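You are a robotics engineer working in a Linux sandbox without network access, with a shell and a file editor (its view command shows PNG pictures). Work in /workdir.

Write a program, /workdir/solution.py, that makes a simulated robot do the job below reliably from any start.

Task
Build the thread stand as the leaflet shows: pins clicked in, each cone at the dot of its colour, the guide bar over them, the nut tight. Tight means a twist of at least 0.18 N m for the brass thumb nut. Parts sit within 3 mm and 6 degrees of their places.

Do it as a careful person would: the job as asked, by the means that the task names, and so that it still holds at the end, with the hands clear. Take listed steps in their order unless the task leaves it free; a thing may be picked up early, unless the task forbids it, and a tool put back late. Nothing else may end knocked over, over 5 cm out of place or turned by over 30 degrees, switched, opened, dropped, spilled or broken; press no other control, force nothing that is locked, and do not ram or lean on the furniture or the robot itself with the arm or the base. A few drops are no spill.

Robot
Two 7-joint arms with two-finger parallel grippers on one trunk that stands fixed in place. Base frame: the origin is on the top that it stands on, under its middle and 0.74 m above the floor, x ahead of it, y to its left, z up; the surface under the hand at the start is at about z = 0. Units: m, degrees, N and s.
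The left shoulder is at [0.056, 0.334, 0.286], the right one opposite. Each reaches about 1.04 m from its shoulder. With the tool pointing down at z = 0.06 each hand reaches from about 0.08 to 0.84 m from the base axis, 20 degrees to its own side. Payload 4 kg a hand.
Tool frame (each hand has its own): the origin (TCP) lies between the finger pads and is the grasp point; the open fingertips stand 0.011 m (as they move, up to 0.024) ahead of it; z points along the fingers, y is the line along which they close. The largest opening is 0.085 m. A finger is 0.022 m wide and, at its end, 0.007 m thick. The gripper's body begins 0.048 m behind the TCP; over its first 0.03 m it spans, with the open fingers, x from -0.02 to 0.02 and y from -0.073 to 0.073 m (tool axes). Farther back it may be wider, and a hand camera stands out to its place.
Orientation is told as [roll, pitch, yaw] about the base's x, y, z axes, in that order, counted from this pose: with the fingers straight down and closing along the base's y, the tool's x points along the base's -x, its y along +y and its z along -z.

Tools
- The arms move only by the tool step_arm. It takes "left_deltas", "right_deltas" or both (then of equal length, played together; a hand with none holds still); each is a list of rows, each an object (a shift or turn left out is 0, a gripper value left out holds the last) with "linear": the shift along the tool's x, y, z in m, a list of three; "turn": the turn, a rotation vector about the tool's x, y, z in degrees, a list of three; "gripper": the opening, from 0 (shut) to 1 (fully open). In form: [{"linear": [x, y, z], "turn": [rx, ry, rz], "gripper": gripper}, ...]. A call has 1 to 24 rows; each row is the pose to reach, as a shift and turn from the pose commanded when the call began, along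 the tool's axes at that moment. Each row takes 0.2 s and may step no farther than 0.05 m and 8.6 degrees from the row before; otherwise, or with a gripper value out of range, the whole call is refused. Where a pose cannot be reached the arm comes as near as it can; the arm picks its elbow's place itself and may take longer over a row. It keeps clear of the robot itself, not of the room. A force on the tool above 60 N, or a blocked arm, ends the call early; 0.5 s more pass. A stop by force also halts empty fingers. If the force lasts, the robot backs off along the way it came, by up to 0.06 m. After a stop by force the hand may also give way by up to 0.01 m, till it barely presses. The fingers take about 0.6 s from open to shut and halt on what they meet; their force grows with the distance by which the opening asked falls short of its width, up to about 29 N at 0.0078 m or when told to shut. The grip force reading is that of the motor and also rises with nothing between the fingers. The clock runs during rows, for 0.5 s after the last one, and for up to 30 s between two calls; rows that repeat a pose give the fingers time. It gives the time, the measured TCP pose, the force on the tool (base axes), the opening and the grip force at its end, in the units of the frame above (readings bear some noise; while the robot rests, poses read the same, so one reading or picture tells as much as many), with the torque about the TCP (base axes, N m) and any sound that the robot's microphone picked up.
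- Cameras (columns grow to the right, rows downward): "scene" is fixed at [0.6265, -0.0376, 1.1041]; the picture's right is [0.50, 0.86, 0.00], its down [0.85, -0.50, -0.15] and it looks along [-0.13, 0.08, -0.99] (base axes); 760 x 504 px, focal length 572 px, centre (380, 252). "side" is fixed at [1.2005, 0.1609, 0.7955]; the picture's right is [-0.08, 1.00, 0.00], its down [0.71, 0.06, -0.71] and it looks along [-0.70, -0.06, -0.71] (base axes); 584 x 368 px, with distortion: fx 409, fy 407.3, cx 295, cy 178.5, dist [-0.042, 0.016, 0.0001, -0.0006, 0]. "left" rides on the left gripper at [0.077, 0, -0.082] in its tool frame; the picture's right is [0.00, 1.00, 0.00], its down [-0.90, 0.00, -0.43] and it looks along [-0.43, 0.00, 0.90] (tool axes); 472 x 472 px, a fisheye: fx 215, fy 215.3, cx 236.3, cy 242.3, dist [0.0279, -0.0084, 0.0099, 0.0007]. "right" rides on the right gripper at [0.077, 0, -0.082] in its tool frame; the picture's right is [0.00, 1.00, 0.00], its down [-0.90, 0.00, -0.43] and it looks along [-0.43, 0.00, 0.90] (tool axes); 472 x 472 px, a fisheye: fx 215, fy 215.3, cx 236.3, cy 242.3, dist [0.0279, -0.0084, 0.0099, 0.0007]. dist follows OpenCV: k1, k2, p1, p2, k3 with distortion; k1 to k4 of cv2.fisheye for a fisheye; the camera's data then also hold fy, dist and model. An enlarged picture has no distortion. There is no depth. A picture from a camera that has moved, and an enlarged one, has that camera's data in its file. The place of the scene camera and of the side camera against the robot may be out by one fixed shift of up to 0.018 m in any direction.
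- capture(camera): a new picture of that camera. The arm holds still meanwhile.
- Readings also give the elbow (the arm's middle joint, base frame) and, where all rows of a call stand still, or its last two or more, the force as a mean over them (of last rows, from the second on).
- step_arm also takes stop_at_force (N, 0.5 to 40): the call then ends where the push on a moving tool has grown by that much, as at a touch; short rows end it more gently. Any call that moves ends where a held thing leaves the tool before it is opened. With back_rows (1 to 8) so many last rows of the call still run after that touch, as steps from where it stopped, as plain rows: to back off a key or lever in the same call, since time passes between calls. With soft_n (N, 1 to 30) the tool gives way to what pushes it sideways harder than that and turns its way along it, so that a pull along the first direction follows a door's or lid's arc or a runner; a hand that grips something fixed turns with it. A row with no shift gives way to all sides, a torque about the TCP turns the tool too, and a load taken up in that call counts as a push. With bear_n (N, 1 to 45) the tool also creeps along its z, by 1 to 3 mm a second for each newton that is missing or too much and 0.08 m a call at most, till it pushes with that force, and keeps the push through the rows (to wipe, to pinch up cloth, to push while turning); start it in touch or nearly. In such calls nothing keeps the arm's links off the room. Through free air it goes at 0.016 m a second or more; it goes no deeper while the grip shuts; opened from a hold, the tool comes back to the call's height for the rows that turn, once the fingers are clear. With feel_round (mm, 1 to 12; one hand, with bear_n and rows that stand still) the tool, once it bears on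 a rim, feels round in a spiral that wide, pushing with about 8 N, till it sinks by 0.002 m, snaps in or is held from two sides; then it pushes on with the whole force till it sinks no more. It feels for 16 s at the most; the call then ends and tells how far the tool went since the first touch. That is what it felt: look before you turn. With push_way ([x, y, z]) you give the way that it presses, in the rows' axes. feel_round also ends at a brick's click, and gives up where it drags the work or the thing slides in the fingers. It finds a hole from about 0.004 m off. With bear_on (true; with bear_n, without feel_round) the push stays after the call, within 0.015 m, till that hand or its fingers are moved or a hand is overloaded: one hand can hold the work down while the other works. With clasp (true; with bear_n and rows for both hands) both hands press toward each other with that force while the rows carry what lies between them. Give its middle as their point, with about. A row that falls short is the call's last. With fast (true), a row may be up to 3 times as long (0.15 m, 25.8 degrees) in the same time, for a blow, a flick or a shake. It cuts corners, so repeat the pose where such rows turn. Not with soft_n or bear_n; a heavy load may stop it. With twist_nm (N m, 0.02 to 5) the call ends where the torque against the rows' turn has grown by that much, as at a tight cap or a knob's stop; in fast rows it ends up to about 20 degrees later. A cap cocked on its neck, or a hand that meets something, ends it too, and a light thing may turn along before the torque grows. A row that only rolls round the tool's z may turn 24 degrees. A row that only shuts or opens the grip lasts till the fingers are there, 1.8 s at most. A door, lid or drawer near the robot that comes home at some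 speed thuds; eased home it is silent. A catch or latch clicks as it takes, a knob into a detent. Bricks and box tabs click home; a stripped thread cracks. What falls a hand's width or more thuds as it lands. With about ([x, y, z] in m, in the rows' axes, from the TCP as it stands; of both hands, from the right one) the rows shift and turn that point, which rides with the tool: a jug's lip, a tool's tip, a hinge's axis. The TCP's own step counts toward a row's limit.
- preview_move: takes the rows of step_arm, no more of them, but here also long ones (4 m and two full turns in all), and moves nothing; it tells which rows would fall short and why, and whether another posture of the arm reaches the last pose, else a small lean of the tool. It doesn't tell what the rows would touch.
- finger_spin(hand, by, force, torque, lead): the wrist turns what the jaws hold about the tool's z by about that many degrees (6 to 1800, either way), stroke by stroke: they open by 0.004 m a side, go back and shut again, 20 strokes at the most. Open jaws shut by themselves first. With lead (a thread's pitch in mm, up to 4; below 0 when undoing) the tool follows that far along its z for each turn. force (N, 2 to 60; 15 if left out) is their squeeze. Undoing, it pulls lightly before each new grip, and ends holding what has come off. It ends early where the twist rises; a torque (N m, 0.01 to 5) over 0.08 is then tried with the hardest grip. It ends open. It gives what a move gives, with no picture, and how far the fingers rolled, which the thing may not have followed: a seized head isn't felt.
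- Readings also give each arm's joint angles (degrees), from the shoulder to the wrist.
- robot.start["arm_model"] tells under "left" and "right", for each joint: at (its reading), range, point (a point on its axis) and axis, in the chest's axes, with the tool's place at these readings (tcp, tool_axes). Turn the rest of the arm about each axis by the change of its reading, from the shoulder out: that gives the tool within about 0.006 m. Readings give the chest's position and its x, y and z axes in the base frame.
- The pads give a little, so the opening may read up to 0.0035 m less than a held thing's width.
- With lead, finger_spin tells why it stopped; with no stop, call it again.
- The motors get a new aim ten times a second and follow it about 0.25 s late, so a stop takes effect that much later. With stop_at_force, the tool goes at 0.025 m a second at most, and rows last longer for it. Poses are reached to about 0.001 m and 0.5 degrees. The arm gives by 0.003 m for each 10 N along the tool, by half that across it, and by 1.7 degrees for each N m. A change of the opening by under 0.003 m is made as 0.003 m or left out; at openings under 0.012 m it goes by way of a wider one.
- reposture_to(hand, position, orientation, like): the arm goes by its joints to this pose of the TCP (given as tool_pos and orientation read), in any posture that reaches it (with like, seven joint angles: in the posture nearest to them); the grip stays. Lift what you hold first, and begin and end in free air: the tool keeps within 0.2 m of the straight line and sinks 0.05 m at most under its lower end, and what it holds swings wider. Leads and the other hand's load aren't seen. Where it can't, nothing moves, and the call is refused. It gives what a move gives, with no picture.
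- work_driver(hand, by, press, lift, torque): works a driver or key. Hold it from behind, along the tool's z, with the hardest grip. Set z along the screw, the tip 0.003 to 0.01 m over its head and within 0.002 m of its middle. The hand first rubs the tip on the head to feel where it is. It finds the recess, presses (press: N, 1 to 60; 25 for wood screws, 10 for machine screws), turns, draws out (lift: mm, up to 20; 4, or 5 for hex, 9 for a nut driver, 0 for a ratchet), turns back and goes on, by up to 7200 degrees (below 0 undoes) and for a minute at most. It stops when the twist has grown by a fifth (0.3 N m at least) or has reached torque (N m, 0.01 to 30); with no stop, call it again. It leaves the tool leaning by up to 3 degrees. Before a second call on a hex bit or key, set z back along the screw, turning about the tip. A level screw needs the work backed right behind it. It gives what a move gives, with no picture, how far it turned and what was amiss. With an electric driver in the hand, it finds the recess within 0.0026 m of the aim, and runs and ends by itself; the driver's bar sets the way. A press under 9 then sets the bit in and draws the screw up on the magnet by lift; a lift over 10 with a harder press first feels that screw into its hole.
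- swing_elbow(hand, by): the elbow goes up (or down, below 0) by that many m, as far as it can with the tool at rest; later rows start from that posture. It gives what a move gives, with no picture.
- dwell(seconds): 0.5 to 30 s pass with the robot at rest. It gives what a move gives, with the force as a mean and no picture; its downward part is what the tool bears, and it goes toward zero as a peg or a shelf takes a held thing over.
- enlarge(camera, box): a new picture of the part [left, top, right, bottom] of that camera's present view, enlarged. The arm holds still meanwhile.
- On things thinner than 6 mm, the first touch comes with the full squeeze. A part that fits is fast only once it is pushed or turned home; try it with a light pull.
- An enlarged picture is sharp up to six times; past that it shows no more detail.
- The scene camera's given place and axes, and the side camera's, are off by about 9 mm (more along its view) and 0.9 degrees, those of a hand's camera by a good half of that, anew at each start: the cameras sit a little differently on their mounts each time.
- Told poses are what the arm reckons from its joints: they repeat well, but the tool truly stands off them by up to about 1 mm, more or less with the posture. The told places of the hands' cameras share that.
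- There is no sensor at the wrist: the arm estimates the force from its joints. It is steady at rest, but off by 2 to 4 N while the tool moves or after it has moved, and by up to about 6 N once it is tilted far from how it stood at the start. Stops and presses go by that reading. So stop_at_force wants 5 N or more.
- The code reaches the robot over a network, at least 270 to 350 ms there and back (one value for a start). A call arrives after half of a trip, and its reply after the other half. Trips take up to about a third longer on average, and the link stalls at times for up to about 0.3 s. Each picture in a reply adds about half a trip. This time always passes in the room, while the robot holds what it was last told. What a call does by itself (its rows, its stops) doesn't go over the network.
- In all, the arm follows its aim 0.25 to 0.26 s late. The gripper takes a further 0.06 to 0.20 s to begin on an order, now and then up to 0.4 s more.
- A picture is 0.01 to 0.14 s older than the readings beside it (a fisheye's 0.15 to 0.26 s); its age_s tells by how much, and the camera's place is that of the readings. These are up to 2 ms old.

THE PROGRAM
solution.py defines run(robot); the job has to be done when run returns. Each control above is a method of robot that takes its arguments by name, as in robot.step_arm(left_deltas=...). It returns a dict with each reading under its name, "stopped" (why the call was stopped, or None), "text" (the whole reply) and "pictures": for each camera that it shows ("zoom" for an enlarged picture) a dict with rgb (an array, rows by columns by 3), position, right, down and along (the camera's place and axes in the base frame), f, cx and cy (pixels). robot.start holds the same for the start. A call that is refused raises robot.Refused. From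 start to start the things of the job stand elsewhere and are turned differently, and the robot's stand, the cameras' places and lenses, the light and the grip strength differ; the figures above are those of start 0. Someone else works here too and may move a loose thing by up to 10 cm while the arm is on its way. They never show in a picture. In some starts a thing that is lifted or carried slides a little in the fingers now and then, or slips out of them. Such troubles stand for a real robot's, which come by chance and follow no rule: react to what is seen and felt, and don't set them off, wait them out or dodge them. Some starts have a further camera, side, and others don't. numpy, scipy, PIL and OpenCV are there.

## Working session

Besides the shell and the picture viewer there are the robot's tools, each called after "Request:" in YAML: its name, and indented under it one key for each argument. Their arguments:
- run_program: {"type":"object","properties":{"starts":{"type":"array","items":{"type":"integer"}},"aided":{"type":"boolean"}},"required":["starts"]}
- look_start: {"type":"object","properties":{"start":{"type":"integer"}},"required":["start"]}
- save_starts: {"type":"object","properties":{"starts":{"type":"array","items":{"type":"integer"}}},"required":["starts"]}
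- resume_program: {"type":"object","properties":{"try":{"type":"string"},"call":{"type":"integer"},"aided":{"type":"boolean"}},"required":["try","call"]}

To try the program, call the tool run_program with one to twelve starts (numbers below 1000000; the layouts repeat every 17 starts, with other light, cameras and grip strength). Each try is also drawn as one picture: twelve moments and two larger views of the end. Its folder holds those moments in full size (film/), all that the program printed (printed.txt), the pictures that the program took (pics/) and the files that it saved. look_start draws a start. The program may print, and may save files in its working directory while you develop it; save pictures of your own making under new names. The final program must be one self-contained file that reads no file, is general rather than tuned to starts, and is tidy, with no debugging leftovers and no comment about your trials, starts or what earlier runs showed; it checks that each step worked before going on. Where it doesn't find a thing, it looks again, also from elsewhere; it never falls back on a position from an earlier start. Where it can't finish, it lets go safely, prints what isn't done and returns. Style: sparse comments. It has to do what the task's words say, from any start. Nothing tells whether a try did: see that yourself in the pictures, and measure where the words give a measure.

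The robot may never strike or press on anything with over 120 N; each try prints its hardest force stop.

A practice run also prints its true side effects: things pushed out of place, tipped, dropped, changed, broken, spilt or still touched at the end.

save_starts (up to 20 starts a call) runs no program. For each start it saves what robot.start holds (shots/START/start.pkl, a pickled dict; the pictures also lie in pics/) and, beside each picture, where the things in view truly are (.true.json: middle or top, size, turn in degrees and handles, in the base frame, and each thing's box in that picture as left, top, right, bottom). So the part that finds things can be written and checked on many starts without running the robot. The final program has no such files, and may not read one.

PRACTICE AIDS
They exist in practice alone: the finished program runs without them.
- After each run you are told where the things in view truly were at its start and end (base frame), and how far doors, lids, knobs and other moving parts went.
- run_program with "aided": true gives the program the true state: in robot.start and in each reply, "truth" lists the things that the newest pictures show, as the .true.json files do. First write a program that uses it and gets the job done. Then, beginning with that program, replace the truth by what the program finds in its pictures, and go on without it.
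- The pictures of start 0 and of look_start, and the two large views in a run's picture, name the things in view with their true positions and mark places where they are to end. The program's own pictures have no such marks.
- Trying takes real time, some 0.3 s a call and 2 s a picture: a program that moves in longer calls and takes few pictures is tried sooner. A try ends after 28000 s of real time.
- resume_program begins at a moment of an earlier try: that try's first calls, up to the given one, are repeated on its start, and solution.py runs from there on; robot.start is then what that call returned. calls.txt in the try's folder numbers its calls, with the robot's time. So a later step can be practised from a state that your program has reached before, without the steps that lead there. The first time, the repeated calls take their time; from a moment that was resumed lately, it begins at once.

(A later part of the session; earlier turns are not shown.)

```bash
cd /workdir && cat src/d_arm.py src/e_cell.py
```

```text
FULL_OPEN = 0.085
TRUNK_RADIUS = 0.06
FOREARM_RADIUS = 0.05


class Arm:
    def __init__(self, cell, hand):
        self.cell, self.hand = cell, hand
        self.kin = Kinematics(cell.reply, hand)
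        self.wide = View(cell.reply["pictures"][hand])
        self.mounts = [self.pose.inv() * self.wide.told]
        self.mount = self.mounts[0]
        self.correction = np.zeros(6)
        self.calibrated = False
        self.held, self.width = None, 0.0
        self.commanded, self.agreed = self.pose, 1

    def reading(self, name):
        return np.array(self.cell.reply[f"{self.hand}_{name}"], float)

    @property
    def pose(self):
        turn = Rotation.from_euler("xyz", self.reading("orientation"), degrees=True)
        return Pose(self.reading("tool_pos"), turn.as_matrix() @ TOOL_DOWN)

    @property
    def opening(self):
        return float(np.clip(self.reading("opening"), 0, FULL_OPEN))

    def bearing(self, point):
        return heading(np.array(point[:2]) - self.kin.shoulder[:2])

    def balls(self, pose=None, fingers_only=False):
        balls = hand_balls(self.opening)
        balls = balls[balls[:, 2] > -0.08] if fingers_only else balls
        balls[:, :3] = (pose or self.pose)(balls[:, :3])
        return balls

    def clearance(self, poses, opening=None, skip=(), load=True):
        """For each pose, the least distance of the hand and its load from anything else."""
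        balls = hand_balls(self.opening if opening is None else opening)
        if self.held and load:
            carried = self.held.part.balls.copy()
            carried[:, :3] = self.held.local(carried[:, :3])
            balls = np.vstack([balls, carried])
        points = np.concatenate([[pose(balls[:, :3]) for pose in poses], self.kin.forearms(poses)], 1)
        radii = np.r_[balls[:, 3], [FOREARM_RADIUS] * 3]
        gaps = np.minimum(points[..., 2], np.hypot(points[..., 0], points[..., 1]) - TRUNK_RADIUS)
        gaps = np.minimum(gaps, self.cell.unknown_distance(points))
        for thing in self.cell.others(self.held):
            if thing not in skip:
                corners = thing.points
                near = ((points > corners.min(0) - 0.12) & (points < corners.max(0) + 0.12)).all(-1)
                gaps[near] = np.minimum(gaps[near], thing.distance(points[near]))
        for other in self.cell.arms:
            if other is not self and np.linalg.norm(points[:, 0] - other.pose.p, axis=1).min() < 0.45:
                for *centre, radius in other.balls():
                    gaps = np.minimum(gaps, np.linalg.norm(points - centre, axis=-1) - radius)
        return (gaps - radii).min(1)

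    def margin(self, pose):
        return self.kin.margin(self.kin.solve(pose))

    def track(self, asked=None):
        """Rows count from the commanded pose, about which the readings scatter."""
        shift, turn = self.pose.gap(asked) if asked else (1, 0)
        self.agreed = min(self.agreed + 1, 4) if shift < 1.4 * MM and turn < 1 else 1
        self.commanded = (asked or self.pose).toward(self.pose, 1 / self.agreed)

    def act(self, name, **arguments):
        reply = self.cell.call(name, hand=self.hand, **arguments)
        self.track()
        return reply

    def play(self, poses, opening=None, **options):
        """Runs through the poses, a row each; True unless the robot stopped it."""
        for first in range(0, len(poses), 24):
            batch = poses[first:first + 24]
            steps = [self.commanded.inv() * pose for pose in batch]
            rows = [{"linear": step.p.round(6).tolist(), "turn": turn_of(step.R).round(4).tolist()} for step in steps]
            if opening is not None:
                rows[0]["gripper"] = float(np.clip(opening / FULL_OPEN, 0, 1))
            stopped = self.cell.call("step_arm", **{f"{self.hand}_deltas": rows}, **options)["stopped"]
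            if any(any(row["linear"] + row["turn"]) for row in rows) or options:
                self.track(None if stopped or "bear_n" in options else batch[-1])
            if self.held and (self.opening < 0.5 * self.width or "left the tool" in str(stopped)):
                thing, self.held = self.held, None
                thing.put(thing.pose, lost=True)
                raise Trouble(f"the {thing} slipped out of the fingers")
            if stopped:
                return False
        return True

    def slide(self, goal, step=0.02, **options):
        """A straight move."""
        start = self.commanded
        shift, turn = start.gap(goal)
        count = max(1, math.ceil(shift / step), math.ceil(turn / 7))
        return self.play([start.toward(goal, k / count) for k in range(1, count + 1)], **options)

    def reach(self, goal, step=0.02):
        """A straight move through free air, repeated if it falls short."""
        for _ in range(3):
            if self.slide(goal, step) and self.pose.gap(goal)[0] < 1.4 * MM and self.pose.gap(goal)[1] < 1:
                return
        raise Trouble(f"the {self.hand} arm did not get there")

    def creep(self, goal, step, force=10):
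        """A straight move that ends at a touch; True if there was none."""
        return self.slide(goal, step, stop_at_force=force)

    def bear(self, force, rows=5, **options):
        down = self.commanded.R.T @ -UP
        return self.play([self.commanded] * rows, bear_n=force, push_way=down.tolist(), **options)

    def grip(self, opening):
        self.play([self.commanded] * 2, opening)

    def route(self, goal, height, pull):
        """Up, across and down; pull draws the high part toward the middle of the reach and rights the hand."""
        start = self.commanded
        (yaw0, *tilt0), (yaw1, *tilt1) = split(start), split(goal)
        yaw0 += 360 * math.floor((self.bearing(start.p) - yaw0) / 360 + 1)
        yaw1 += 360 * math.floor((self.bearing(goal.p) - yaw1) / 360 + 1)
        corners = [np.r_[start.p, yaw0, tilt0], np.r_[goal.p, yaw1, tilt1]]
        if height:
            above = [np.r_[c[:2], max(c[2], height), c[3:]] for c in corners]
            for corner in above:
                outward = corner[:2] - self.kin.shoulder[:2]
                corner[:2] -= unit(outward) * pull * np.sign(np.linalg.norm(outward) - 0.45)
                corner[4] *= 1 - pull / 0.1
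            corners[1:1] = above
        corners = np.array(corners)
        legs = np.diff(corners, axis=0)
        rows = np.maximum(np.linalg.norm(legs[:, :3], axis=1) / (0.03 if self.held else 0.042),
                          (np.hypot(legs[:, 3], legs[:, 4]) + abs(legs[:, 5])) / 7.5)
        marks = np.r_[0, np.cumsum(rows + 1e-6)]
        ramp = np.r_[0.3, 0.65, np.ones(max(0, math.ceil(marks[-1] - 1.9))), 0.65, 0.3]
        at = np.cumsum(ramp) / ramp.sum() * marks[-1]
        path = np.array([np.interp(at, marks, column) for column in corners.T]).T
        return [tool_pose(row[:3], *row[3:]) for row in path[:-1]] + [goal]

    def can_follow(self, path):
        joints = [self.kin.solve(pose) for pose in path]
        if min(map(self.kin.margin, joints)) < min(2, self.margin(self.pose) - 1):
            return False
        return all(a is None or b is None or abs(a - b).max() < 90 for a, b in zip(joints, joints[1:]))

    def travel(self, goal, opening=None):
        """Goes through free air by the lowest clear route."""
        wide = max(self.opening, opening or 0)
        ends = self.clearance([self.pose, goal], wide)
        low = min(self.pose.p[2], goal.p[2])
        best = None
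        for pull, height in itertools.product((0, 0.05, 0.1), [0, *np.arange(low + 0.03, 0.56, 0.03)]):
            path = self.route(goal, height, pull)
            way = np.array([[np.linalg.norm(pose.p - end.p) for end in (self.pose, goal)] for pose in path])
            wanted = np.minimum(self.cell.berth, (ends - 2 * MM + 0.12 * np.maximum(way - 0.03, 0)).min(1))
            lack = (wanted - self.clearance(path, wide)).max()
            if (best is None or lack < best[0]) and self.can_follow(path):
                best = lack, path
                if lack <= 0:
                    break
        if best is None or best[0] > 0.6 * self.cell.berth:
            raise Trouble(f"the {self.hand} arm has no clear route")
        if not self.play(best[1] + [goal], opening):
            raise Trouble(f"the {self.hand} arm was stopped on its way")
        self.raise_elbow()
        if self.pose.gap(goal)[0] > 0.03 or self.pose.gap(goal)[1] > 15:
            raise Trouble(f"the {self.hand} arm did not get there")
        if self.agreed == 1:
            self.reach(goal)

    def raise_elbow(self):
        """Returns the elbow to the top, which the plans assume."""
        joints = self.kin.solve(self.pose)
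        if joints is not None and np.linalg.norm(self.kin.forward(joints)[1][3] - self.reading("elbow")) > 0.06:
            self.act("swing_elbow", by=0.3)

    @property
    def park_pose(self):
        bearing = 55 * np.sign(self.kin.shoulder[1])
        return tool_pose([*(self.kin.shoulder + rot(UP, bearing) @ [0.4, 0, 0])[:2], 0.44], bearing + 180)

    def park(self):
        goal = self.park_pose
        if self.pose.gap(goal)[0] < 0.02:
            return
        if self.pose.p[2] < 0.4:
            outward = self.pose.p[:2] - self.kin.shoulder[:2]
            spot = self.kin.shoulder[:2] + unit(outward) * np.clip(np.linalg.norm(outward), 0.3, 0.55)
            bearing = self.bearing(spot)
            self.travel(tool_pose([*spot, 0.42], bearing + np.clip((split(self.pose)[0] - bearing) % 360, 30, 330)))
        orientation = Rotation.from_matrix(goal.R @ TOOL_DOWN).as_euler("xyz", degrees=True)
        self.act("reposture_to", position=goal.p.tolist(), orientation=orientation.tolist(),
                 like=self.kin.solve(goal).tolist())

    def preview(self, pose):
        """The view that the camera would have from a tool pose, without its picture."""
        self.wide.camera, self.wide.balls = (pose * self.mount).nudged(self.correction), self.balls(pose, True)
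        return self.wide

    def look(self, points, border=0.012):
        """An enlarged picture of these points from the hand's camera."""
        wide, points = self.preview(self.pose), np.atleast_2d(points)
        pad = wide.picture["f"] * border / np.linalg.norm(points - wide.camera.p, axis=1).min()
        picture = self.cell.enlarge(self.hand, wide, wide.project(points), pad)
        if len(self.mounts) < 30:
            self.mounts.append(self.pose.inv() * picture_pose(picture))
            turns = Rotation.from_matrix([m.R for m in self.mounts])
            self.mount = Pose(np.median([m.p for m in self.mounts], axis=0), turns.mean().as_matrix())
        view = View(picture, self.correction, wide.balls)
        view.tool = view.told * self.mount.inv()
        return view

    def aim(self, point, distance, yaw, lean):
        """The tool pose from which the camera looks straight at a point."""
        pose = tool_pose(point, yaw, lean)
        return pose.moved(-pose.R @ self.mount([0, 0, distance]))


KIT = {BASE: 1, BAR: 1, CONE: 4, HOLDER: 3, BLOCK: 1, NUT: 1}
BASE_MARKS = np.array([*HOLES, *DOTS, SOCKET])
SCENE_TILES = ((0.45, 0.12), (0.25, -0.1), (0.68, 0.34), (0.25, 0.25), (0.6, -0.1), (0.55, 0.5), (0.8, 0.1))
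SWEEP = ((0.45, 0.15), (0.25, 0.25), (0.45, 0.4), (0.7, 0.5), (0.7, 0.25), (0.55, -0.05), (0.3, -0.2), (0.2, 0.0))


class Cell:
    """The robot and what is known of the table."""

    def __init__(self, robot):
        self.robot, self.reply = robot, robot.start
        self.scene = View(robot.start["pictures"]["scene"])
        self.things, self.ground, self.fence = [], [], None
        self.berth = 0.06
        self.heard = ""
        self.dot_votes, self.mirages = [], []
        self.arms = [Arm(self, hand) for hand in HANDS]

    def call(self, name, **arguments):
        try:
            reply = getattr(self.robot, name)(**arguments)
        except self.robot.Refused as refusal:
            raise Trouble(f"{name} was refused: {refusal}") from None
        if "left_tool_pos" in reply:
            self.reply = reply
            self.heard += "".join(line for line in reply["text"].splitlines() if line.startswith("heard"))
        return reply

    def enlarge(self, camera, wide, pixels, pad):
        size = np.array(wide.rgb.shape[1::-1])
        low, high = pixels.min(0) - pad, pixels.max(0) + pad
        half = np.minimum(size * max(((high - low) / size).max(), 1 / 6), size) / 2
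        middle = np.clip((low + high) / 2, half, size - half)
        box = np.r_[middle - half, middle + half].round().astype(int).tolist()
        return self.call("enlarge", camera=camera, box=box)["pictures"]["zoom"]

    def all(self, part):
        return [thing for thing in self.things if thing.part is part]

    @property
    def base(self):
        return self.all(BASE)[0]

    def others(self, thing):
        return [other for other in self.things if other is not thing and not other.lost]

    def note_ground(self):
        self.ground += [thing.middle[:2] for thing in self.others(None)]
        self.ground += [mark[:2] for base in self.all(BASE) for mark in base.pose(BASE_MARKS)]
        self.fence = ConvexHull(self.ground, qhull_options="QJ").equations if len(self.ground) > 3 else None

    def beyond(self, points):
        """How far points lie outside the ground that the kit was found on."""
        return (points[..., :2] @ self.fence[:, :2].T + self.fence[:, 2]).max(-1)

    def unknown_distance(self, points):
        """Outside that ground, something as tall as the leaflet may be in the way."""
        if self.fence is None:
            return points[..., 2] - 0.27
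        return np.maximum(points[..., 2] - 0.27, 0.87 * (0.06 + 0.55 * points[..., 2] - self.beyond(points)))

    def free_spots(self, thing):
        """Places on the table with room for a thing, each with the room that it has to spare."""
        low, high = np.min(self.ground, 0), np.max(self.ground, 0)
        spots = np.array(list(itertools.product(*(np.arange(a, b, 0.03) for a, b in zip(low, high)), [0.015])))
        room = np.min([other.distance(spots) for other in self.others(thing)] + [0.07 - 4 * self.beyond(spots)], 0)
        room -= np.linalg.norm(thing.part.balls[:, :2] - thing.part.middle[:2], axis=1).max()
        return [(spots[i], room[i]) for i in np.argsort(-room)[:40] if room[i] > 0.015]

    def lift_hands(self):
        rises = {arm: arm.pose.R.T @ UP * max(0, 0.42 - arm.pose.p[2]) for arm in self.arms}
        self.call("step_arm", **{f"{arm.hand}_deltas": [{"linear": (rise * k / 10).tolist()} for k in range(1, 11)]
                                 for arm, rise in rises.items()})
        for arm in self.arms:
            arm.track()
            arm.park()

    def make_way(self, arm):
        for other in self.arms:
            if other is not arm:
                other.park()

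    def scene_view(self, centre, radius):
        scene = self.scene
        picture = self.enlarge("scene", scene, scene.project([centre]), radius / scene.pixel(centre))
        return View(picture, np.r_[(scene.told.inv() * scene.camera).p, 0, 0, 0])

    def overlook(self, centre, distance, arms):
        """Takes a camera to a new place above a point; gives its arm, or None where none gets there."""
        options = [(arm, arm.aim(centre, distance, arm.bearing(centre) + turn, lean))
                   for arm in arms for turn in range(30, 360, 50) for lean in (22, 0, -12)]
        options = [(min(arm.margin(pose), 25) + 20 * arm.calibrated + split(pose)[1] / 3, arm, pose) for arm, pose in options
                   if arm.margin(pose) > 5 and arm.clearance([pose], FULL_OPEN)[0] > 0.03
                   and (pose.gap(arm.pose)[0] > 0.15 or pose.gap(arm.pose)[1] > 60)]
        for _, arm, pose in sorted(options, key=lambda option: -option[0])[:3]:
            with suppress(Trouble):
                self.make_way(arm)
                arm.travel(pose, None if arm.held else FULL_OPEN)
                return arm
        return None

    def hand_views(self, places, radius):
        for x, y, *_ in places:
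            centre = np.r_[x, y, 0.03]
            arm = self.overlook(centre, 0.46, [arm for arm in self.arms if arm.held] or self.arms)
            if arm:
                yield arm.look(centre, radius), centre, radius + 0.04

    def views(self, near=None):
        """Looks from ever more places; gives each view with the middle and radius of what it covers."""
        if near is not None:
            yield from self.hand_views([near, near], 0.19)
        for arm in self.arms:
            if not arm.held:
                arm.park()
        for x, y in SCENE_TILES:
            yield self.scene_view(np.r_[x, y, 0.03], 0.24), np.r_[x, y, 0.03], 0.36
        yield from self.hand_views(SWEEP, 0.22)

    def flats(self, part):
        """The things on which a part may have come to rest."""
        return [] if part in (BASE, BLOCK) else self.all(BASE) + self.all(BLOCK)

    def level(self, part, points):
        """The height of the top under each point."""
        levels = np.zeros(points.shape[:-1])
        for flat in self.flats(part):
            *_, top = flat.part.boxes[0]
            over = flat.distance(points * [1, 1, 0] + UP * top / 2) < -2 * MM
            levels = np.where(over, top, levels)
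        return levels

    def settle(self, view, part, pose):
        """The pose, along the line of sight, in which a part rests on what is under it."""
        mark = part.middle if pose.lying else part.middle * [1, 1, 0] + UP * part.top
        seen = place = pose(mark)
        sight = (view.camera.p - seen) / (view.camera.p - seen)[2]
        for _ in range(2):
            if pose.lying:
                poses = [part.resting(place, 0, tilt).spun(heading(pose.R[:, 2]), place)
                         for tilt in part.tilts[-1] + np.arange(-30, 31, 2)]
                points = np.array([p(part.balls[:, :3]) for p in poses])
                rises = (self.level(part, points) - points[..., 2]).max(1)
                rest = min((p.raised(rise) for p, rise in zip(poses, rises)), key=lambda p: p(mark)[2])
            else:
                level = self.level(part, place)
                if part is BAR and (view.tool is None or abs(pose.p[2] - REST_TOP) < abs(pose.p[2] - level)):
                    level = REST_TOP
                rest = part.resting(place, level).spun(pose.yaw, place)
            place = seen + sight * (rest(mark) - seen)[2]
        return rest.moved(place - rest(mark))

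    def match(self, view, part, guess, radius, swing, others, depth=MM, most=4):
        """Parts of a kind that rest about as guessed, the best first."""
        slack = [5 * MM, 5 * MM, depth, 0, 0, 3 if part.period else 0]
        fits = []
        for fit in view.candidates(part, guess, radius, swing, most):
            pose = self.settle(view, part, fit.pose)
            if not pose.lying:
                fit = view.fit(part, pose, slack, (4 if part.radius > 0.05 else 1.5) * MM, others)
            elif part in RODS:
                ridge = pose(line((-8, 0, 0), (-8, 0, part.top / MM))[:, :3])
                fit = Fit(pose, fit.support, view.free(ridge, Thing(part, pose), others).mean() ** 3)
            else:
                fit = view.fit_fallen(part, pose, others)
            if part is BAR and view.tool and 0.3 < fit.support < 0.8:
                tilted = view.fit_fallen(part, fit.pose, others)
                fit = tilted if tilted.support > fit.support + 0.1 else fit
            if fit.seen > 0.25 and fit.support > 0.62 and looks_right(view, part, fit.pose):
                fit.colour = cone_colour(view, fit.pose) if part is CONE and not pose.lying else None
                if part is not BAR or fit.pose.tilt < 4:
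                    fit.pose = self.settle(view, part, fit.pose)
                fits.append(fit)
        return sorted(fits, key=lambda fit: -fit.support)

    def spot(self, view, part, centre, radius, known, tilt=0):
        """Parts of a kind in a wide view, other than the known things."""
        found = []
        guess = part.resting(centre, REST_TOP if part is BAR else 0, tilt)
        depth = 0.01 if part.radius > 0.05 else 3 * MM
        for fit in self.match(view, part, guess, radius, 180, known, depth, 8):
            thing = Thing(part, fit.pose, colour=fit.colour)
            rivals = [t for t in known + found if t not in self.flats(part) and getattr(t.parent, "part", None) is not part]
            taken = any(rival.distance(thing.middle) < 0.008 for rival in rivals)
            whole = not part.period or view.shows(thing.points).all()
            if fit.good(0.62 if tilt else 0.72, 0.35) and whole and not taken:
                found.append(thing)
        return found

    def survey(self):
        """Finds the kit."""
        for view, centre, radius in self.views():
            for part, count in KIT.items():
                lacking = count - len(self.all(part))
                found = self.spot(view, part, centre, radius, self.things)[:lacking] if lacking else []
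                self.things += found
                if found and part is BLOCK:
                    self.things += [Thing(PIN, Pose(seat), found[0]) for seat in PIN_SEATS]
                    self.things += [Thing(MAST, Pose(MAST_SEAT), found[0])]
                    self.orient(view, found[0])
            self.note_ground()
            if all(len(self.all(part)) == count for part, count in KIT.items()):
                return

    def orient(self, view, block):
        """Tells the two ends of the block apart by what stands in it."""
        def support(pose):
            block.put(pose)
            riders = [thing for thing in self.things if thing.parent is block]
            slack = [2 * MM, 2 * MM, MM, 0.5, 0.5, 0]
            fits = [view.best_of(t.part, scatter(t.pose, [4 * MM, 4 * MM, 0, 0, 0, 0], [MM] * 6), slack, self.others(t), 2)
                    for t in riders]
            return sum(fit.support * fit.seen for fit in fits)

        block.put(max([block.pose, block.pose * upright([0, 0, 0], 180)], key=support))

    def seek(self, thing):
        """Finds a thing that is no longer where it was, standing or lying."""
        if thing.pose.lying and not thing.lost:
            self.mirages.append(thing.middle)
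        for view, centre, radius in self.views(thing.middle):
            tilts = [tilt for tilt in thing.part.tilts if view.tool or not tilt]
            for found in itertools.chain(*(self.spot(view, thing.part, centre, radius, self.others(thing), t) for t in tilts)):
                tried = any(np.linalg.norm(found.middle - mirage) < 0.02 for mirage in self.mirages)
                if found.colour in (thing.colour, None) and not tried and self.beyond(found.middle) < 0.25:
                    thing.put(found.pose)
                    if thing.part is BLOCK:
                        self.orient(view, thing)
                    return self.note_ground()
        raise Trouble(f"the {thing} is nowhere to be seen")

    def refind(self, arm, thing):
        """Finds a loose thing close to where it was, from where the hand is."""
        view = arm.look(thing.points, 0.03)
        fits = self.match(view, thing.part, thing.pose, 0.03, 18 if thing.pose.lying else 8, self.others(thing))
        if fits:
            thing.put(fits[0].pose)
            thing.colour = fits[0].colour or thing.colour
        return bool(fits)

    def calibrate(self, arm):
        """Finds how the hand's camera truly sits, from views of the base."""
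        base, first = self.base, self.base.pose
        centre = base.pose([0, 0.014, PLATE_TOP])
        outward = centre[:2] - arm.kin.shoulder[:2]
        spot = arm.kin.shoulder[:2] + unit(outward) * np.clip(np.linalg.norm(outward), 0.36, 0.58)
        bearing = arm.bearing(spot)
        poses = [tool_pose([*spot, 0.29], bearing + turn) for turn in (180, 290)]
        poses += [tool_pose([*spot, 0.185], bearing + turn) for turn in (300, 180, 60)]
        poses += [tool_pose([*spot, 0.29], bearing + 70)]
        poses += [arm.aim(centre + rot(UP, bearing) @ [along, 0, 0], 0.33, bearing + turn, 22)
                  for along, turn in ((-0.06, 110), (0.07, 150))]
        sights = []
        for pose in poses:
            lifted = [pose.raised(rise) for rise in (0, 0.04, 0.08, 0.14)]
            lifted = [pose for pose in lifted if arm.margin(pose) > 4 and arm.clearance([pose], FULL_OPEN)[0] > 0.03]
            if not lifted:
                continue
            arm.travel(lifted[0], FULL_OPEN)
            view = arm.look(base.pose(BASE_MARKS), 0.02 if sights else 0.045)
            fits = self.match(view, BASE, base.pose, 0.045, 6, self.others(base), 8 * MM, 2)
            if fits and fits[0].good():
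                fit = view.fit(BASE, fits[0].fitted, [0.01] * 3 + [2] * 3, 1.5 * MM, self.others(base))
                sights.append((view, view.project(fit.pose(BASE_MARKS))))
                base.put(upright([*fit.pose.p[:2], 0], fit.pose.yaw))
                if view.free(fit.pose(DOTS), Thing(BASE, fit.pose), self.others(base)).all():
                    self.dot_votes.append(dot_colours(view, fit.pose))
        if len(sights) < 5:
            self.seek(base)
            raise Trouble("too few views of the base")

        def misses(x):
            marks = upright(x[6:9], math.degrees(x[9]))(BASE_MARKS)
            slips = x[10:].reshape(-1, 6)
            rows = [(lens(view.picture, view.told.nudged(x[:6] + slip).inv()(marks)) - pixels).ravel() / 0.1
                    for (view, pixels), slip in zip(sights, slips)]
            return np.concatenate([*rows, (slips / ([0.2 * MM] * 3 + [0.0005] * 3)).ravel(), x[:6] / 0.01, [x[8] / MM]])

        guess = np.r_[arm.correction, base.pose.p, math.radians(base.pose.yaw), np.zeros(6 * len(sights))]
        x = least_squares(misses, guess, x_scale=1e-3).x
        if abs(x[10:].reshape(-1, 6)[:, :3]).max() > 1.2 * MM:
            raise Trouble("the views of the base disagree")
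        base.put(upright(x[6:9], math.degrees(x[9])))
        if not any(other.calibrated for other in self.arms):
            shift = np.r_[(base.pose.p - first.p)[:2], 0]
            self.scene.camera = self.scene.camera.moved(shift)
            for thing in self.others(base):
                if thing.parent is None:
                    thing.put(thing.pose.moved(shift))
        arm.correction, arm.calibrated, self.berth = x[:6], True, 0.035
```

```bash
cd /workdir && cat src/f_job.py
```

```text
class Way:
    """How a part is handled, in mm: where the TCP holds it, its width there, how deep it enters."""

    def __init__(self, grip, width, entry, spins=range(0, 360, 20), leans=(0, -12, 12, -25, 25, -35, 35)):
        self.grip, self.width, self.entry = np.array(grip) * MM, width * MM, entry * MM
        self.spins, self.leans = spins, leans
        self.opening = self.width + 22 * MM


WAYS = {
    PIN: Way((0, 0, 78), 10, 14),
    HOLDER: Way((0, 0, 38), 36, 76),
    CONE: Way((0, 0, 88), 44, 70.5),
    MAST: Way((0, 0, 218), 14, 28, range(0, 360, 90)),
    BAR: Way((0, -8, 22), 24, 20, (90, 270)),
    NUT: Way((0, 0, 26), 27.6, 10, leans=(0,)),
}
HOVER = 0.08
STEM = np.array([(0, 12, 10), (0, -72, 10)]) * MM
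PECKS = np.array([(0, 0), (0, 0), (1, 0), (-1, 0), (0, 1), (0, -1), (1.8, 0), (-1.8, 0)]) * MM
TIGHT = 0.27


class Step:
    """A part and its seat on a host; the offset is in the host's frame."""

    def __init__(self, thing, host, offset, base):
        self.thing, self.host, self.offset, self.base = thing, host, np.array(offset), base
        self.way = WAYS[thing.part]

    @property
    def seat(self):
        return upright(self.host.pose(self.offset), self.base.pose.yaw)

    @property
    def mouth(self):
        return upright(self.host.pose(self.offset + UP * self.way.entry), self.base.pose.yaw)

    def spins(self):
        return range(0, 360, self.thing.part.period or 20)


class Job:
    def __init__(self, robot):
        self.cell = Cell(robot)
        self.arm = self.cell.arms[0]
        self.shunned = []
        self.steps, self.done = [], []

    def merit(self, arm, poses, opening, rise, skip=()):
        """How good tool poses are for joint room and clearance; below 0 where they won't do."""
        margin = np.array([min(arm.margin(pose), arm.margin(pose.raised(rise))) for pose in poses])
        gap = arm.clearance(poses, opening, skip, load=False)
        shunned = np.array([sum(who is arm and pose.gap(bad)[0] < 0.05 and pose.gap(bad)[1] < 30
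                                for who, bad in self.shunned) for pose in poses])
        merit = 100 + np.minimum(margin, 35) + np.minimum(gap, 0.02) * 1000 - 25 * shunned
        return np.where((margin > 3) & (gap > 0.5 * MM), merit, -999)

    def plan(self, step):
        """The arm and its pose on the part that suit both the taking and the setting."""
        thing, way, options = step.thing, step.way, []
        for arm, lean in itertools.product(self.cell.arms, way.leans):
            holds = [tool_pose(way.grip, spin, lean) for spin in way.spins]
            take = self.merit(arm, [thing.pose * hold for hold in holds], way.opening, HOVER, [thing])
            put = self.merit(arm, [step.seat * hold for hold in holds], way.opening, way.entry + 0.03, [thing])
            merit = take + (put if thing.part is BAR else put.max()) - 1.2 * abs(lean) + 25 * arm.calibrated
            options.append((merit.max() + 10 * (arm is self.arm), arm, holds[merit.argmax()]))
        merit, arm, hold = max(options, key=lambda option: option[0])
        if merit < 0:
            raise Trouble(f"the {thing} is out of reach")
        return arm, hold

    def ready(self, arm):
        self.cell.make_way(arm)
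        self.arm = arm
        if not arm.calibrated:
            self.cell.calibrate(arm)

    def sight(self, thing):
        """Finds the thing from above it; False if it is gone."""
        arm, cell = self.arm, self.cell
        if not cell.refind(arm, thing.parent or thing):
            return False
        if thing.parent:
            fit = arm.look(thing.points).fit(thing.part, thing.pose, [2 * MM, 2 * MM, 0.5 * MM, 1, 1, 1], 3 * MM,
                                             cell.others(thing))
            if not fit.good(0.6, 0.2):
                return False
            thing.put(fit.pose, thing.parent)
        return True

    def fetch(self, step):
        thing, way, colour = step.thing, step.way, step.thing.colour
        for _ in range(5):
            arm, hold = self.plan(step)
            self.ready(arm)
            expected = thing.pose
            arm.travel((expected * hold).raised(HOVER), way.opening)
            if not self.sight(thing):
                self.cell.seek(thing.parent or thing)
            elif apart(thing.part, expected, thing.pose) < 0.015:
                break
        else:
            raise Trouble(f"the {thing} could not be made out")
        if thing.colour != colour:
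            raise Trouble(f"this is no {colour} cone")
        grasp = thing.pose * hold
        arm.reach(grasp.raised(HOVER - 0.015))
        if not arm.slide(grasp, 5 * MM, stop_at_force=10):
            raise Trouble(f"the hand met something on its way down to the {thing}")
        fit = arm.look(thing.points).fit(thing.part, thing.pose, [MM, MM, 0.4 * MM, 0.5, 0.5, 1], 2 * MM, self.cell.others(thing))
        if not fit.good(0.3, 0.1):
            raise Trouble(f"the {thing} is not between the fingers")
        arm.grip(0)
        if not -0.006 < arm.opening - way.width < 0.004:
            raise Trouble(f"the fingers did not close on the {thing}")
        thing.put(fit.pose if fit.good(0.5, 0.1) else thing.pose, arm)
        thing.local.p[1] -= thing.local(way.grip * [1, 1, 0.5])[1]
        arm.held, arm.width = thing, arm.opening
        self.lift()

    def lift(self):
        """Draws the held part straight up until it is clear."""
        arm = self.arm
        poses = [arm.commanded.raised(rise) for rise in np.arange(0.03, 0.125, 0.01)]
        clear = [pose for pose in poses if min(t.distance(pose(arm.held.local(arm.held.part.balls[:, :3]))).min()
                                               for t in self.cell.others(arm.held)) > 0.008]
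        if not arm.slide((clear or poses)[0], 0.01):
            raise Trouble(f"the {arm.held} was not lifted")

    def gauge(self):
        """Measures how the part lies in the hand."""
        arm, thing = self.arm, self.arm.held
        view = arm.look(thing.pose(STEM) if thing.part is BAR else thing.points, 0.015)
        slack = [MM, MM, MM, 1.5, 1.5, 1 if thing.part.period else 0]
        stay = view.fit(thing.part, view.tool * thing.local, slack, 2 * MM)
        pads = Pose([0, 0, 0.015])
        slides = [Pose(np.array([x, 0, z]) * MM, rot((0, 1, 0), turn)) for turn in sorted(np.arange(-15, 16, 1.5), key=abs)
                  for x in sorted(range(-6, 7), key=abs) for z in sorted(range(-12, 17), key=abs)]
        before, after = view.tool * pads, pads.inv() * thing.local
        slid = view.best_of(thing.part, [before * slide * after for slide in slides], slack)
        fit = slid if slid.support > stay.support + 0.08 else stay
        if not fit.good(0.5, 0.2):
            raise Trouble(f"the {thing} can't be made out in the hand")
        thing.local = view.tool.inv() * fit.pose

    def vantage(self, step):
        """A pose beside the seat from which the camera sees it, and the spin of the part for it."""
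        arm, thing, cell = self.arm, step.thing, self.cell
        goals = [step.mouth * upright([0, 0, 0], spin) * thing.local.inv() for spin in step.spins()]
        drop = step.seat.p - step.mouth.p
        merits = self.merit(arm, [goal.moved(drop) for goal in goals], step.way.opening, step.way.entry + 0.03)
        if merits.max() < 0:
            raise Trouble(f"the seat of the {thing} is out of reach")
        marks = np.vstack([cell.base.pose(BASE.edges[::5, :3]), step.mouth(circle(0, 0, 1, 6)[::3, :3])])
        weights = np.r_[BASE.edges[::5, 7] / BASE.edges[::5, 7].sum(), np.full(10, 0.1)]
        options = []
        for i in np.argsort(-merits)[:8]:
            back, side = rot(UP, split(goals[i])[0])[:, :2].T
            size = min(thing.part.radius, 0.03) + 0.008
            for shift in (back * size, side * (size + 0.01), -side * (size + 0.01), -back * 0.08):
                pose = goals[i].moved(shift).raised(0.025)
                if merits[i] > 0 and arm.margin(pose) > 3 and arm.clearance([pose])[0] > 0.008:
                    blocking = cell.others(thing) + [Thing(thing.part, pose * thing.local)]
                    seen = arm.preview(pose).free(marks, cell.base, [t for t in blocking if t is not cell.base]) @ weights
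                    options.append((merits[i] + 25 * seen - 100 * np.linalg.norm(shift), pose, step.spins()[i]))
        if not options:
            raise Trouble(f"there is no room over the seat of the {thing}")
        return max(options, key=lambda option: option[0])[1:]

    def survey_base(self):
        """Measures the base from where the hand is; False if it is gone."""
        arm, cell, base = self.arm, self.cell, self.cell.base

        def fit_base():
            view = arm.look(base.pose(BASE_MARKS), 0.03)
            return view.fit(BASE, base.pose, [3 * MM, 3 * MM, 0.7 * MM, 0, 0, 1], 3 * MM, cell.others(base))

        fit = fit_base()
        if not fit.good(0.7, 0.1):
            fit = fit_base() if cell.refind(arm, base) else fit
        if not fit.good(0.6, 0.1):
            return False
        base.put(fit.pose)
        return True

    def survey_host(self, step):
        """Measures how the pin or mast that takes the part leans."""
        arm, cell, base, host = self.arm, self.cell, self.cell.base, step.host
        if host is not base:
            part = STUD if step.thing.part is NUT else host.part
            view = arm.look(step.mouth([[0, 0, 0], [0, 0, -0.02]]), 0.015)
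            leans = scatter(host.pose, [0, 0, 0, 1.2, 1.2, 0], [0.15] * 6)
            fit = view.best_of(part, leans, [0.1 * MM, 0.1 * MM, 0.2 * MM, 0.5, 0.5, 0], cell.others(host), most=3)
            if fit.good(0.55, 0.15):
                host.put(fit.pose, base)

    def bring(self, step):
        """Carries the part to just over its seat; gives the tool's pose with the part at the mouth."""
        arm, thing = self.arm, step.thing
        for _ in range(4):
            pose, spin = self.vantage(step)
            expected = step.mouth.p
            arm.travel(pose)
            if not self.survey_base():
                self.cell.seek(self.cell.base)
            elif np.linalg.norm(step.mouth.p - expected) < 0.01:
                break
        else:
            raise Trouble("the base could not be made out")
        self.survey_host(step)
        self.gauge()
        yaw = step.mouth.yaw + spin if thing.part.period else thing.pose.yaw
        goal = upright(step.mouth.p, yaw) * thing.local.inv()
        arm.reach(goal.raised(0.018))
        arm.reach(goal.raised(0.008))
        return goal

    def enter(self, step, goal):
        """Lowers the part until it is in its seat, trying round about where it meets the rim."""
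        arm, thing = self.arm, step.thing

        def depth():
            return step.mouth.p[2] - thing.pose.p[2]

        for peck in PECKS:
            pose = goal.moved(rot(UP, split(goal)[0]) @ [*peck, 0])
            arm.reach(pose.raised(3 * MM), 4 * MM)
            arm.slide(pose.raised(-4.5 * MM), 1.3 * MM, stop_at_force=9)
            if depth() > 2.3 * MM:
                break
            arm.slide(arm.commanded.raised(3 * MM))
        else:
            arm.reach(goal.raised(MM))
            arm.bear(8, 3, feel_round=4)
            if depth() < 2.3 * MM:
                raise Trouble(f"the {thing} did not go in")
        if thing.part is NUT:
            return
        short = 5.5 * MM if thing.part is PIN else 2 * MM
        for _ in range(3):
            home = arm.commanded.moved(step.seat.p - step.mouth.p + UP * (depth() - 1.5 * MM))
            arm.slide(home, 4 * MM, stop_at_force=10)
            if thing.part is BAR and depth() < step.way.entry - short:
                arm.bear(10, 3, feel_round=3)
            if depth() > step.way.entry - short:
                return
        raise Trouble(f"the {thing} jammed")

    def release(self, step):
        arm, thing = self.arm, step.thing
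        arm.held = None
        arm.grip(step.way.opening)
        yaw = thing.pose.yaw
        if thing.part.period:
            yaw = step.seat.yaw + wrap(yaw - step.seat.yaw, thing.part.period)
        thing.put(upright(step.seat.p, yaw), self.cell.base)

    def withdraw(self):
        arm = self.arm
        rises = [rise for rise in (HOVER, 0.06, 0.045) if arm.margin(arm.pose.raised(rise)) > 2]
        arm.reach(arm.pose.raised((rises or [0.03])[0]))

    def click(self, step):
        """Presses a pin on its top with the shut fingers until it clicks."""
        arm, top = self.arm, step.thing.pose([0, 0, PIN.top])
        poses = [tool_pose(top, spin, lean) * Pose([0, 0, -fingertip(0)]) for lean in (0, -12, 12, -25, 25) for spin in range(0, 360, 20)]
        merits = self.merit(arm, poses, 0, 0.03, [step.thing]) - [2 * abs(split(p)[1]) + p.gap(arm.pose)[1] / 20 for p in poses]
        pose = poses[merits.argmax()]
        arm.travel(pose.raised(0.025), 0)
        arm.slide(pose.raised(-MM), 2 * MM, stop_at_force=8)
        for force in (28, 38, 45, 45):
            if "snap" not in self.cell.heard:
                arm.bear(force)
        arm.reach(pose.raised(0.03))
        arm.grip(step.way.opening)
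        arm.reach(pose.raised(0.05))

    def over_nut(self, step, place):
        """The tool's pose for the nut at a place, with room for the wrist to turn."""
        bearing = self.arm.bearing(place)
        return tool_pose(place + step.way.grip, bearing + np.clip((split(self.arm.pose)[0] - bearing) % 360, 60, 320))

    def tighten(self, step):
        """Runs the nut down and turns it until the wrist holds the twist."""
        arm, twist = self.arm, 0.0
        for _ in range(24):
            if twist < 0.07:
                snug = arm.act("finger_spin", by=900, lead=1.0, torque=0.25)["stopped"]
                arm.held = None
                if not snug:
                    height = max(arm.pose.p[2] - step.way.grip[2] - step.seat.p[2], 1.5 * MM)
                    arm.reach(tool_pose(step.seat.raised(height)(step.way.grip), split(arm.pose)[0]))
                    continue
                arm.grip(step.way.opening)
            arm.reach(self.over_nut(step, step.seat.p))
            arm.grip(0)
            if abs(arm.opening - step.way.width) > 0.005:
                raise Trouble("the nut is not on the stud")
            arm.play([arm.commanded * upright([0, 0, 0], turn) for turn in (1, 2, 3, 4, 5, 6, 6)])
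            loaded = arm.reading("ft_torque")[2]
            arm.grip(step.way.opening)
            twist = loaded - arm.reading("ft_torque")[2]
            if twist > TIGHT:
                return
        raise Trouble("the nut does not get tight")

    def nudge(self, way, place, direction, beyond):
        """Pushes the nut with one pad until it stands so far beyond a place, and eases off."""
        arm = self.arm
        poses = [tool_pose(place + way.grip, heading(direction) + turn) for turn in (90, 270)]
        pose = max(poses, key=lambda pose: min(arm.margin(pose), 25) - pose.gap(arm.pose)[1] / 30)
        arm.travel(pose.raised(0.04), way.opening)
        arm.reach(pose, 0.01)
        room = (arm.opening - way.width) / 2
        arm.slide(pose.moved(direction * (room + beyond)), MM)
        arm.slide(pose.moved(direction * (room - 2 * MM)), 0.3 * MM)
        arm.reach(pose)
        self.withdraw()

    def straighten(self, bar, nut):
        """The bar's weight tips the mast in its socket; rocking it back moves its foot so that it stands upright."""
        for _ in range(6):
            self.survey_base()
            self.inspect(bar)
            true = self.cell.base.pose * Pose(SOCKET + UP * (SHOULDER - WAYS[MAST].entry))
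            aside, back, _ = true.inv()(bar.thing.pose(BAR.middle / 2)) - BAR.middle / 2
            note('  errors', aside / MM, back / MM, wrap(bar.thing.pose.yaw - true.yaw))
            if math.hypot(aside, back) < 1.8 * MM:
                return
            if abs(aside) > 1.4 * MM:
                place = bar.thing.pose([0, 0, BAR.top])[:2] - true.R[:2, 0] * aside
                self.nudge(nut.way, np.r_[place, nut.seat.p[2]], -np.sign(aside) * true.R[:, 0], 0)
            else:
                self.nudge(nut.way, true([0, 0, BAR.top]), true.R[:, 1], 3.7 * MM)

    def inspect(self, step):
        """Checks by a picture that the part is in its seat."""
        thing = step.thing
        view = self.arm.look(thing.points, 0.02)
        if thing.part is BAR:
            poses = scatter(thing.pose, [3 * MM, 3 * MM, 0, 3, 0, 6], [MM, MM, MM, 1.5, 1, 0.75])
            slack = [MM, MM, MM, 2, 2, 1]
        elif thing.part is NUT:
            poses, slack = scatter(thing.pose, [3 * MM, 3 * MM, 0, 0, 0, 0], [MM] * 6), [MM, MM, MM, 1, 1, 0]
        else:
            poses, slack = scatter(thing.pose, [0, 0, 6 * MM, 0, 0, 0], [MM] * 6), [0.3 * MM, 0.3 * MM, 2 * MM, 0.5, 0.5, 0.5]
        fit = view.best_of(thing.part, poses, slack, self.cell.others(thing), 3)
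        if not fit.good(0.55, 0.2) or abs(fit.pose.p[2] - step.seat.p[2]) > 6 * MM:
            raise Trouble(f"the {thing} is not in its seat")
        if thing.part in (MAST, BAR, NUT):
            thing.put(fit.pose, self.cell.base)

    def fit_part(self, step):
        thing = step.thing
        if not self.arm.held:
            self.fetch(step)
        self.cell.heard = ""
        self.enter(step, self.bring(step))
        if thing.part is PIN and "snap" not in self.cell.heard:
            self.arm.bear(18)
        if thing.part is NUT:
            self.tighten(step)
        self.release(step)
        self.withdraw()
        if thing.part is PIN and "snap" not in self.cell.heard:
            self.click(step)
        self.inspect(step)

    def recover(self, step):
        arm = self.arm
        if not arm.held:
            arm.grip(max(arm.opening, step.way.opening))
        self.withdraw()
        if step.thing.parent is self.cell.base:
            raise Trouble("seated but not seen")

    def mount(self, step):
        for _ in range(3):
            try:
                return self.fit_part(step)
            except Trouble as trouble:
                print(f"Trying again: {trouble}.")
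                self.recover(step)
        raise Trouble(f"the {step.thing} could not be fitted")

    def prepare(self):
        cell = self.cell
        cell.lift_hands()
        cell.survey()
        self.ready(self.arm)
        base, pins, mast = cell.base, cell.all(PIN), cell.all(MAST)[0]
        cones = {cone.colour: cone for cone in cell.all(CONE)}
        dots = max(cell.dot_votes, key=cell.dot_votes.count)
        steps = [Step(pin, base, hole - UP * WAYS[PIN].entry, base) for pin, hole in zip(pins, HOLES)]
        steps += [Step(holder, pin, UP * WAYS[PIN].entry, base) for holder, pin in zip(cell.all(HOLDER), pins)]
        steps += [Step(cones[dot], base, hole + UP * 5.5 * MM, base) for dot, hole in zip(dots, HOLES)]
        steps += [Step(mast, base, SOCKET - UP * WAYS[MAST].entry, base), Step(cell.all(BAR)[0], mast, UP * SHOULDER, base),
                  Step(cell.all(NUT)[0], mast, UP * (SHOULDER + BAR.top), base)]
        self.steps = steps

    def build(self):
        if not self.steps:
            self.prepare()
        while self.steps:
            self.mount(self.steps[0])
            self.done.append(self.steps.pop(0))
        self.straighten(*self.done[-2:])
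        for arm in self.cell.arms:
            arm.park()


def run(robot):
    try:
        Job(robot).build()
    except Trouble as trouble:
        print("Not finished:", trouble)
```

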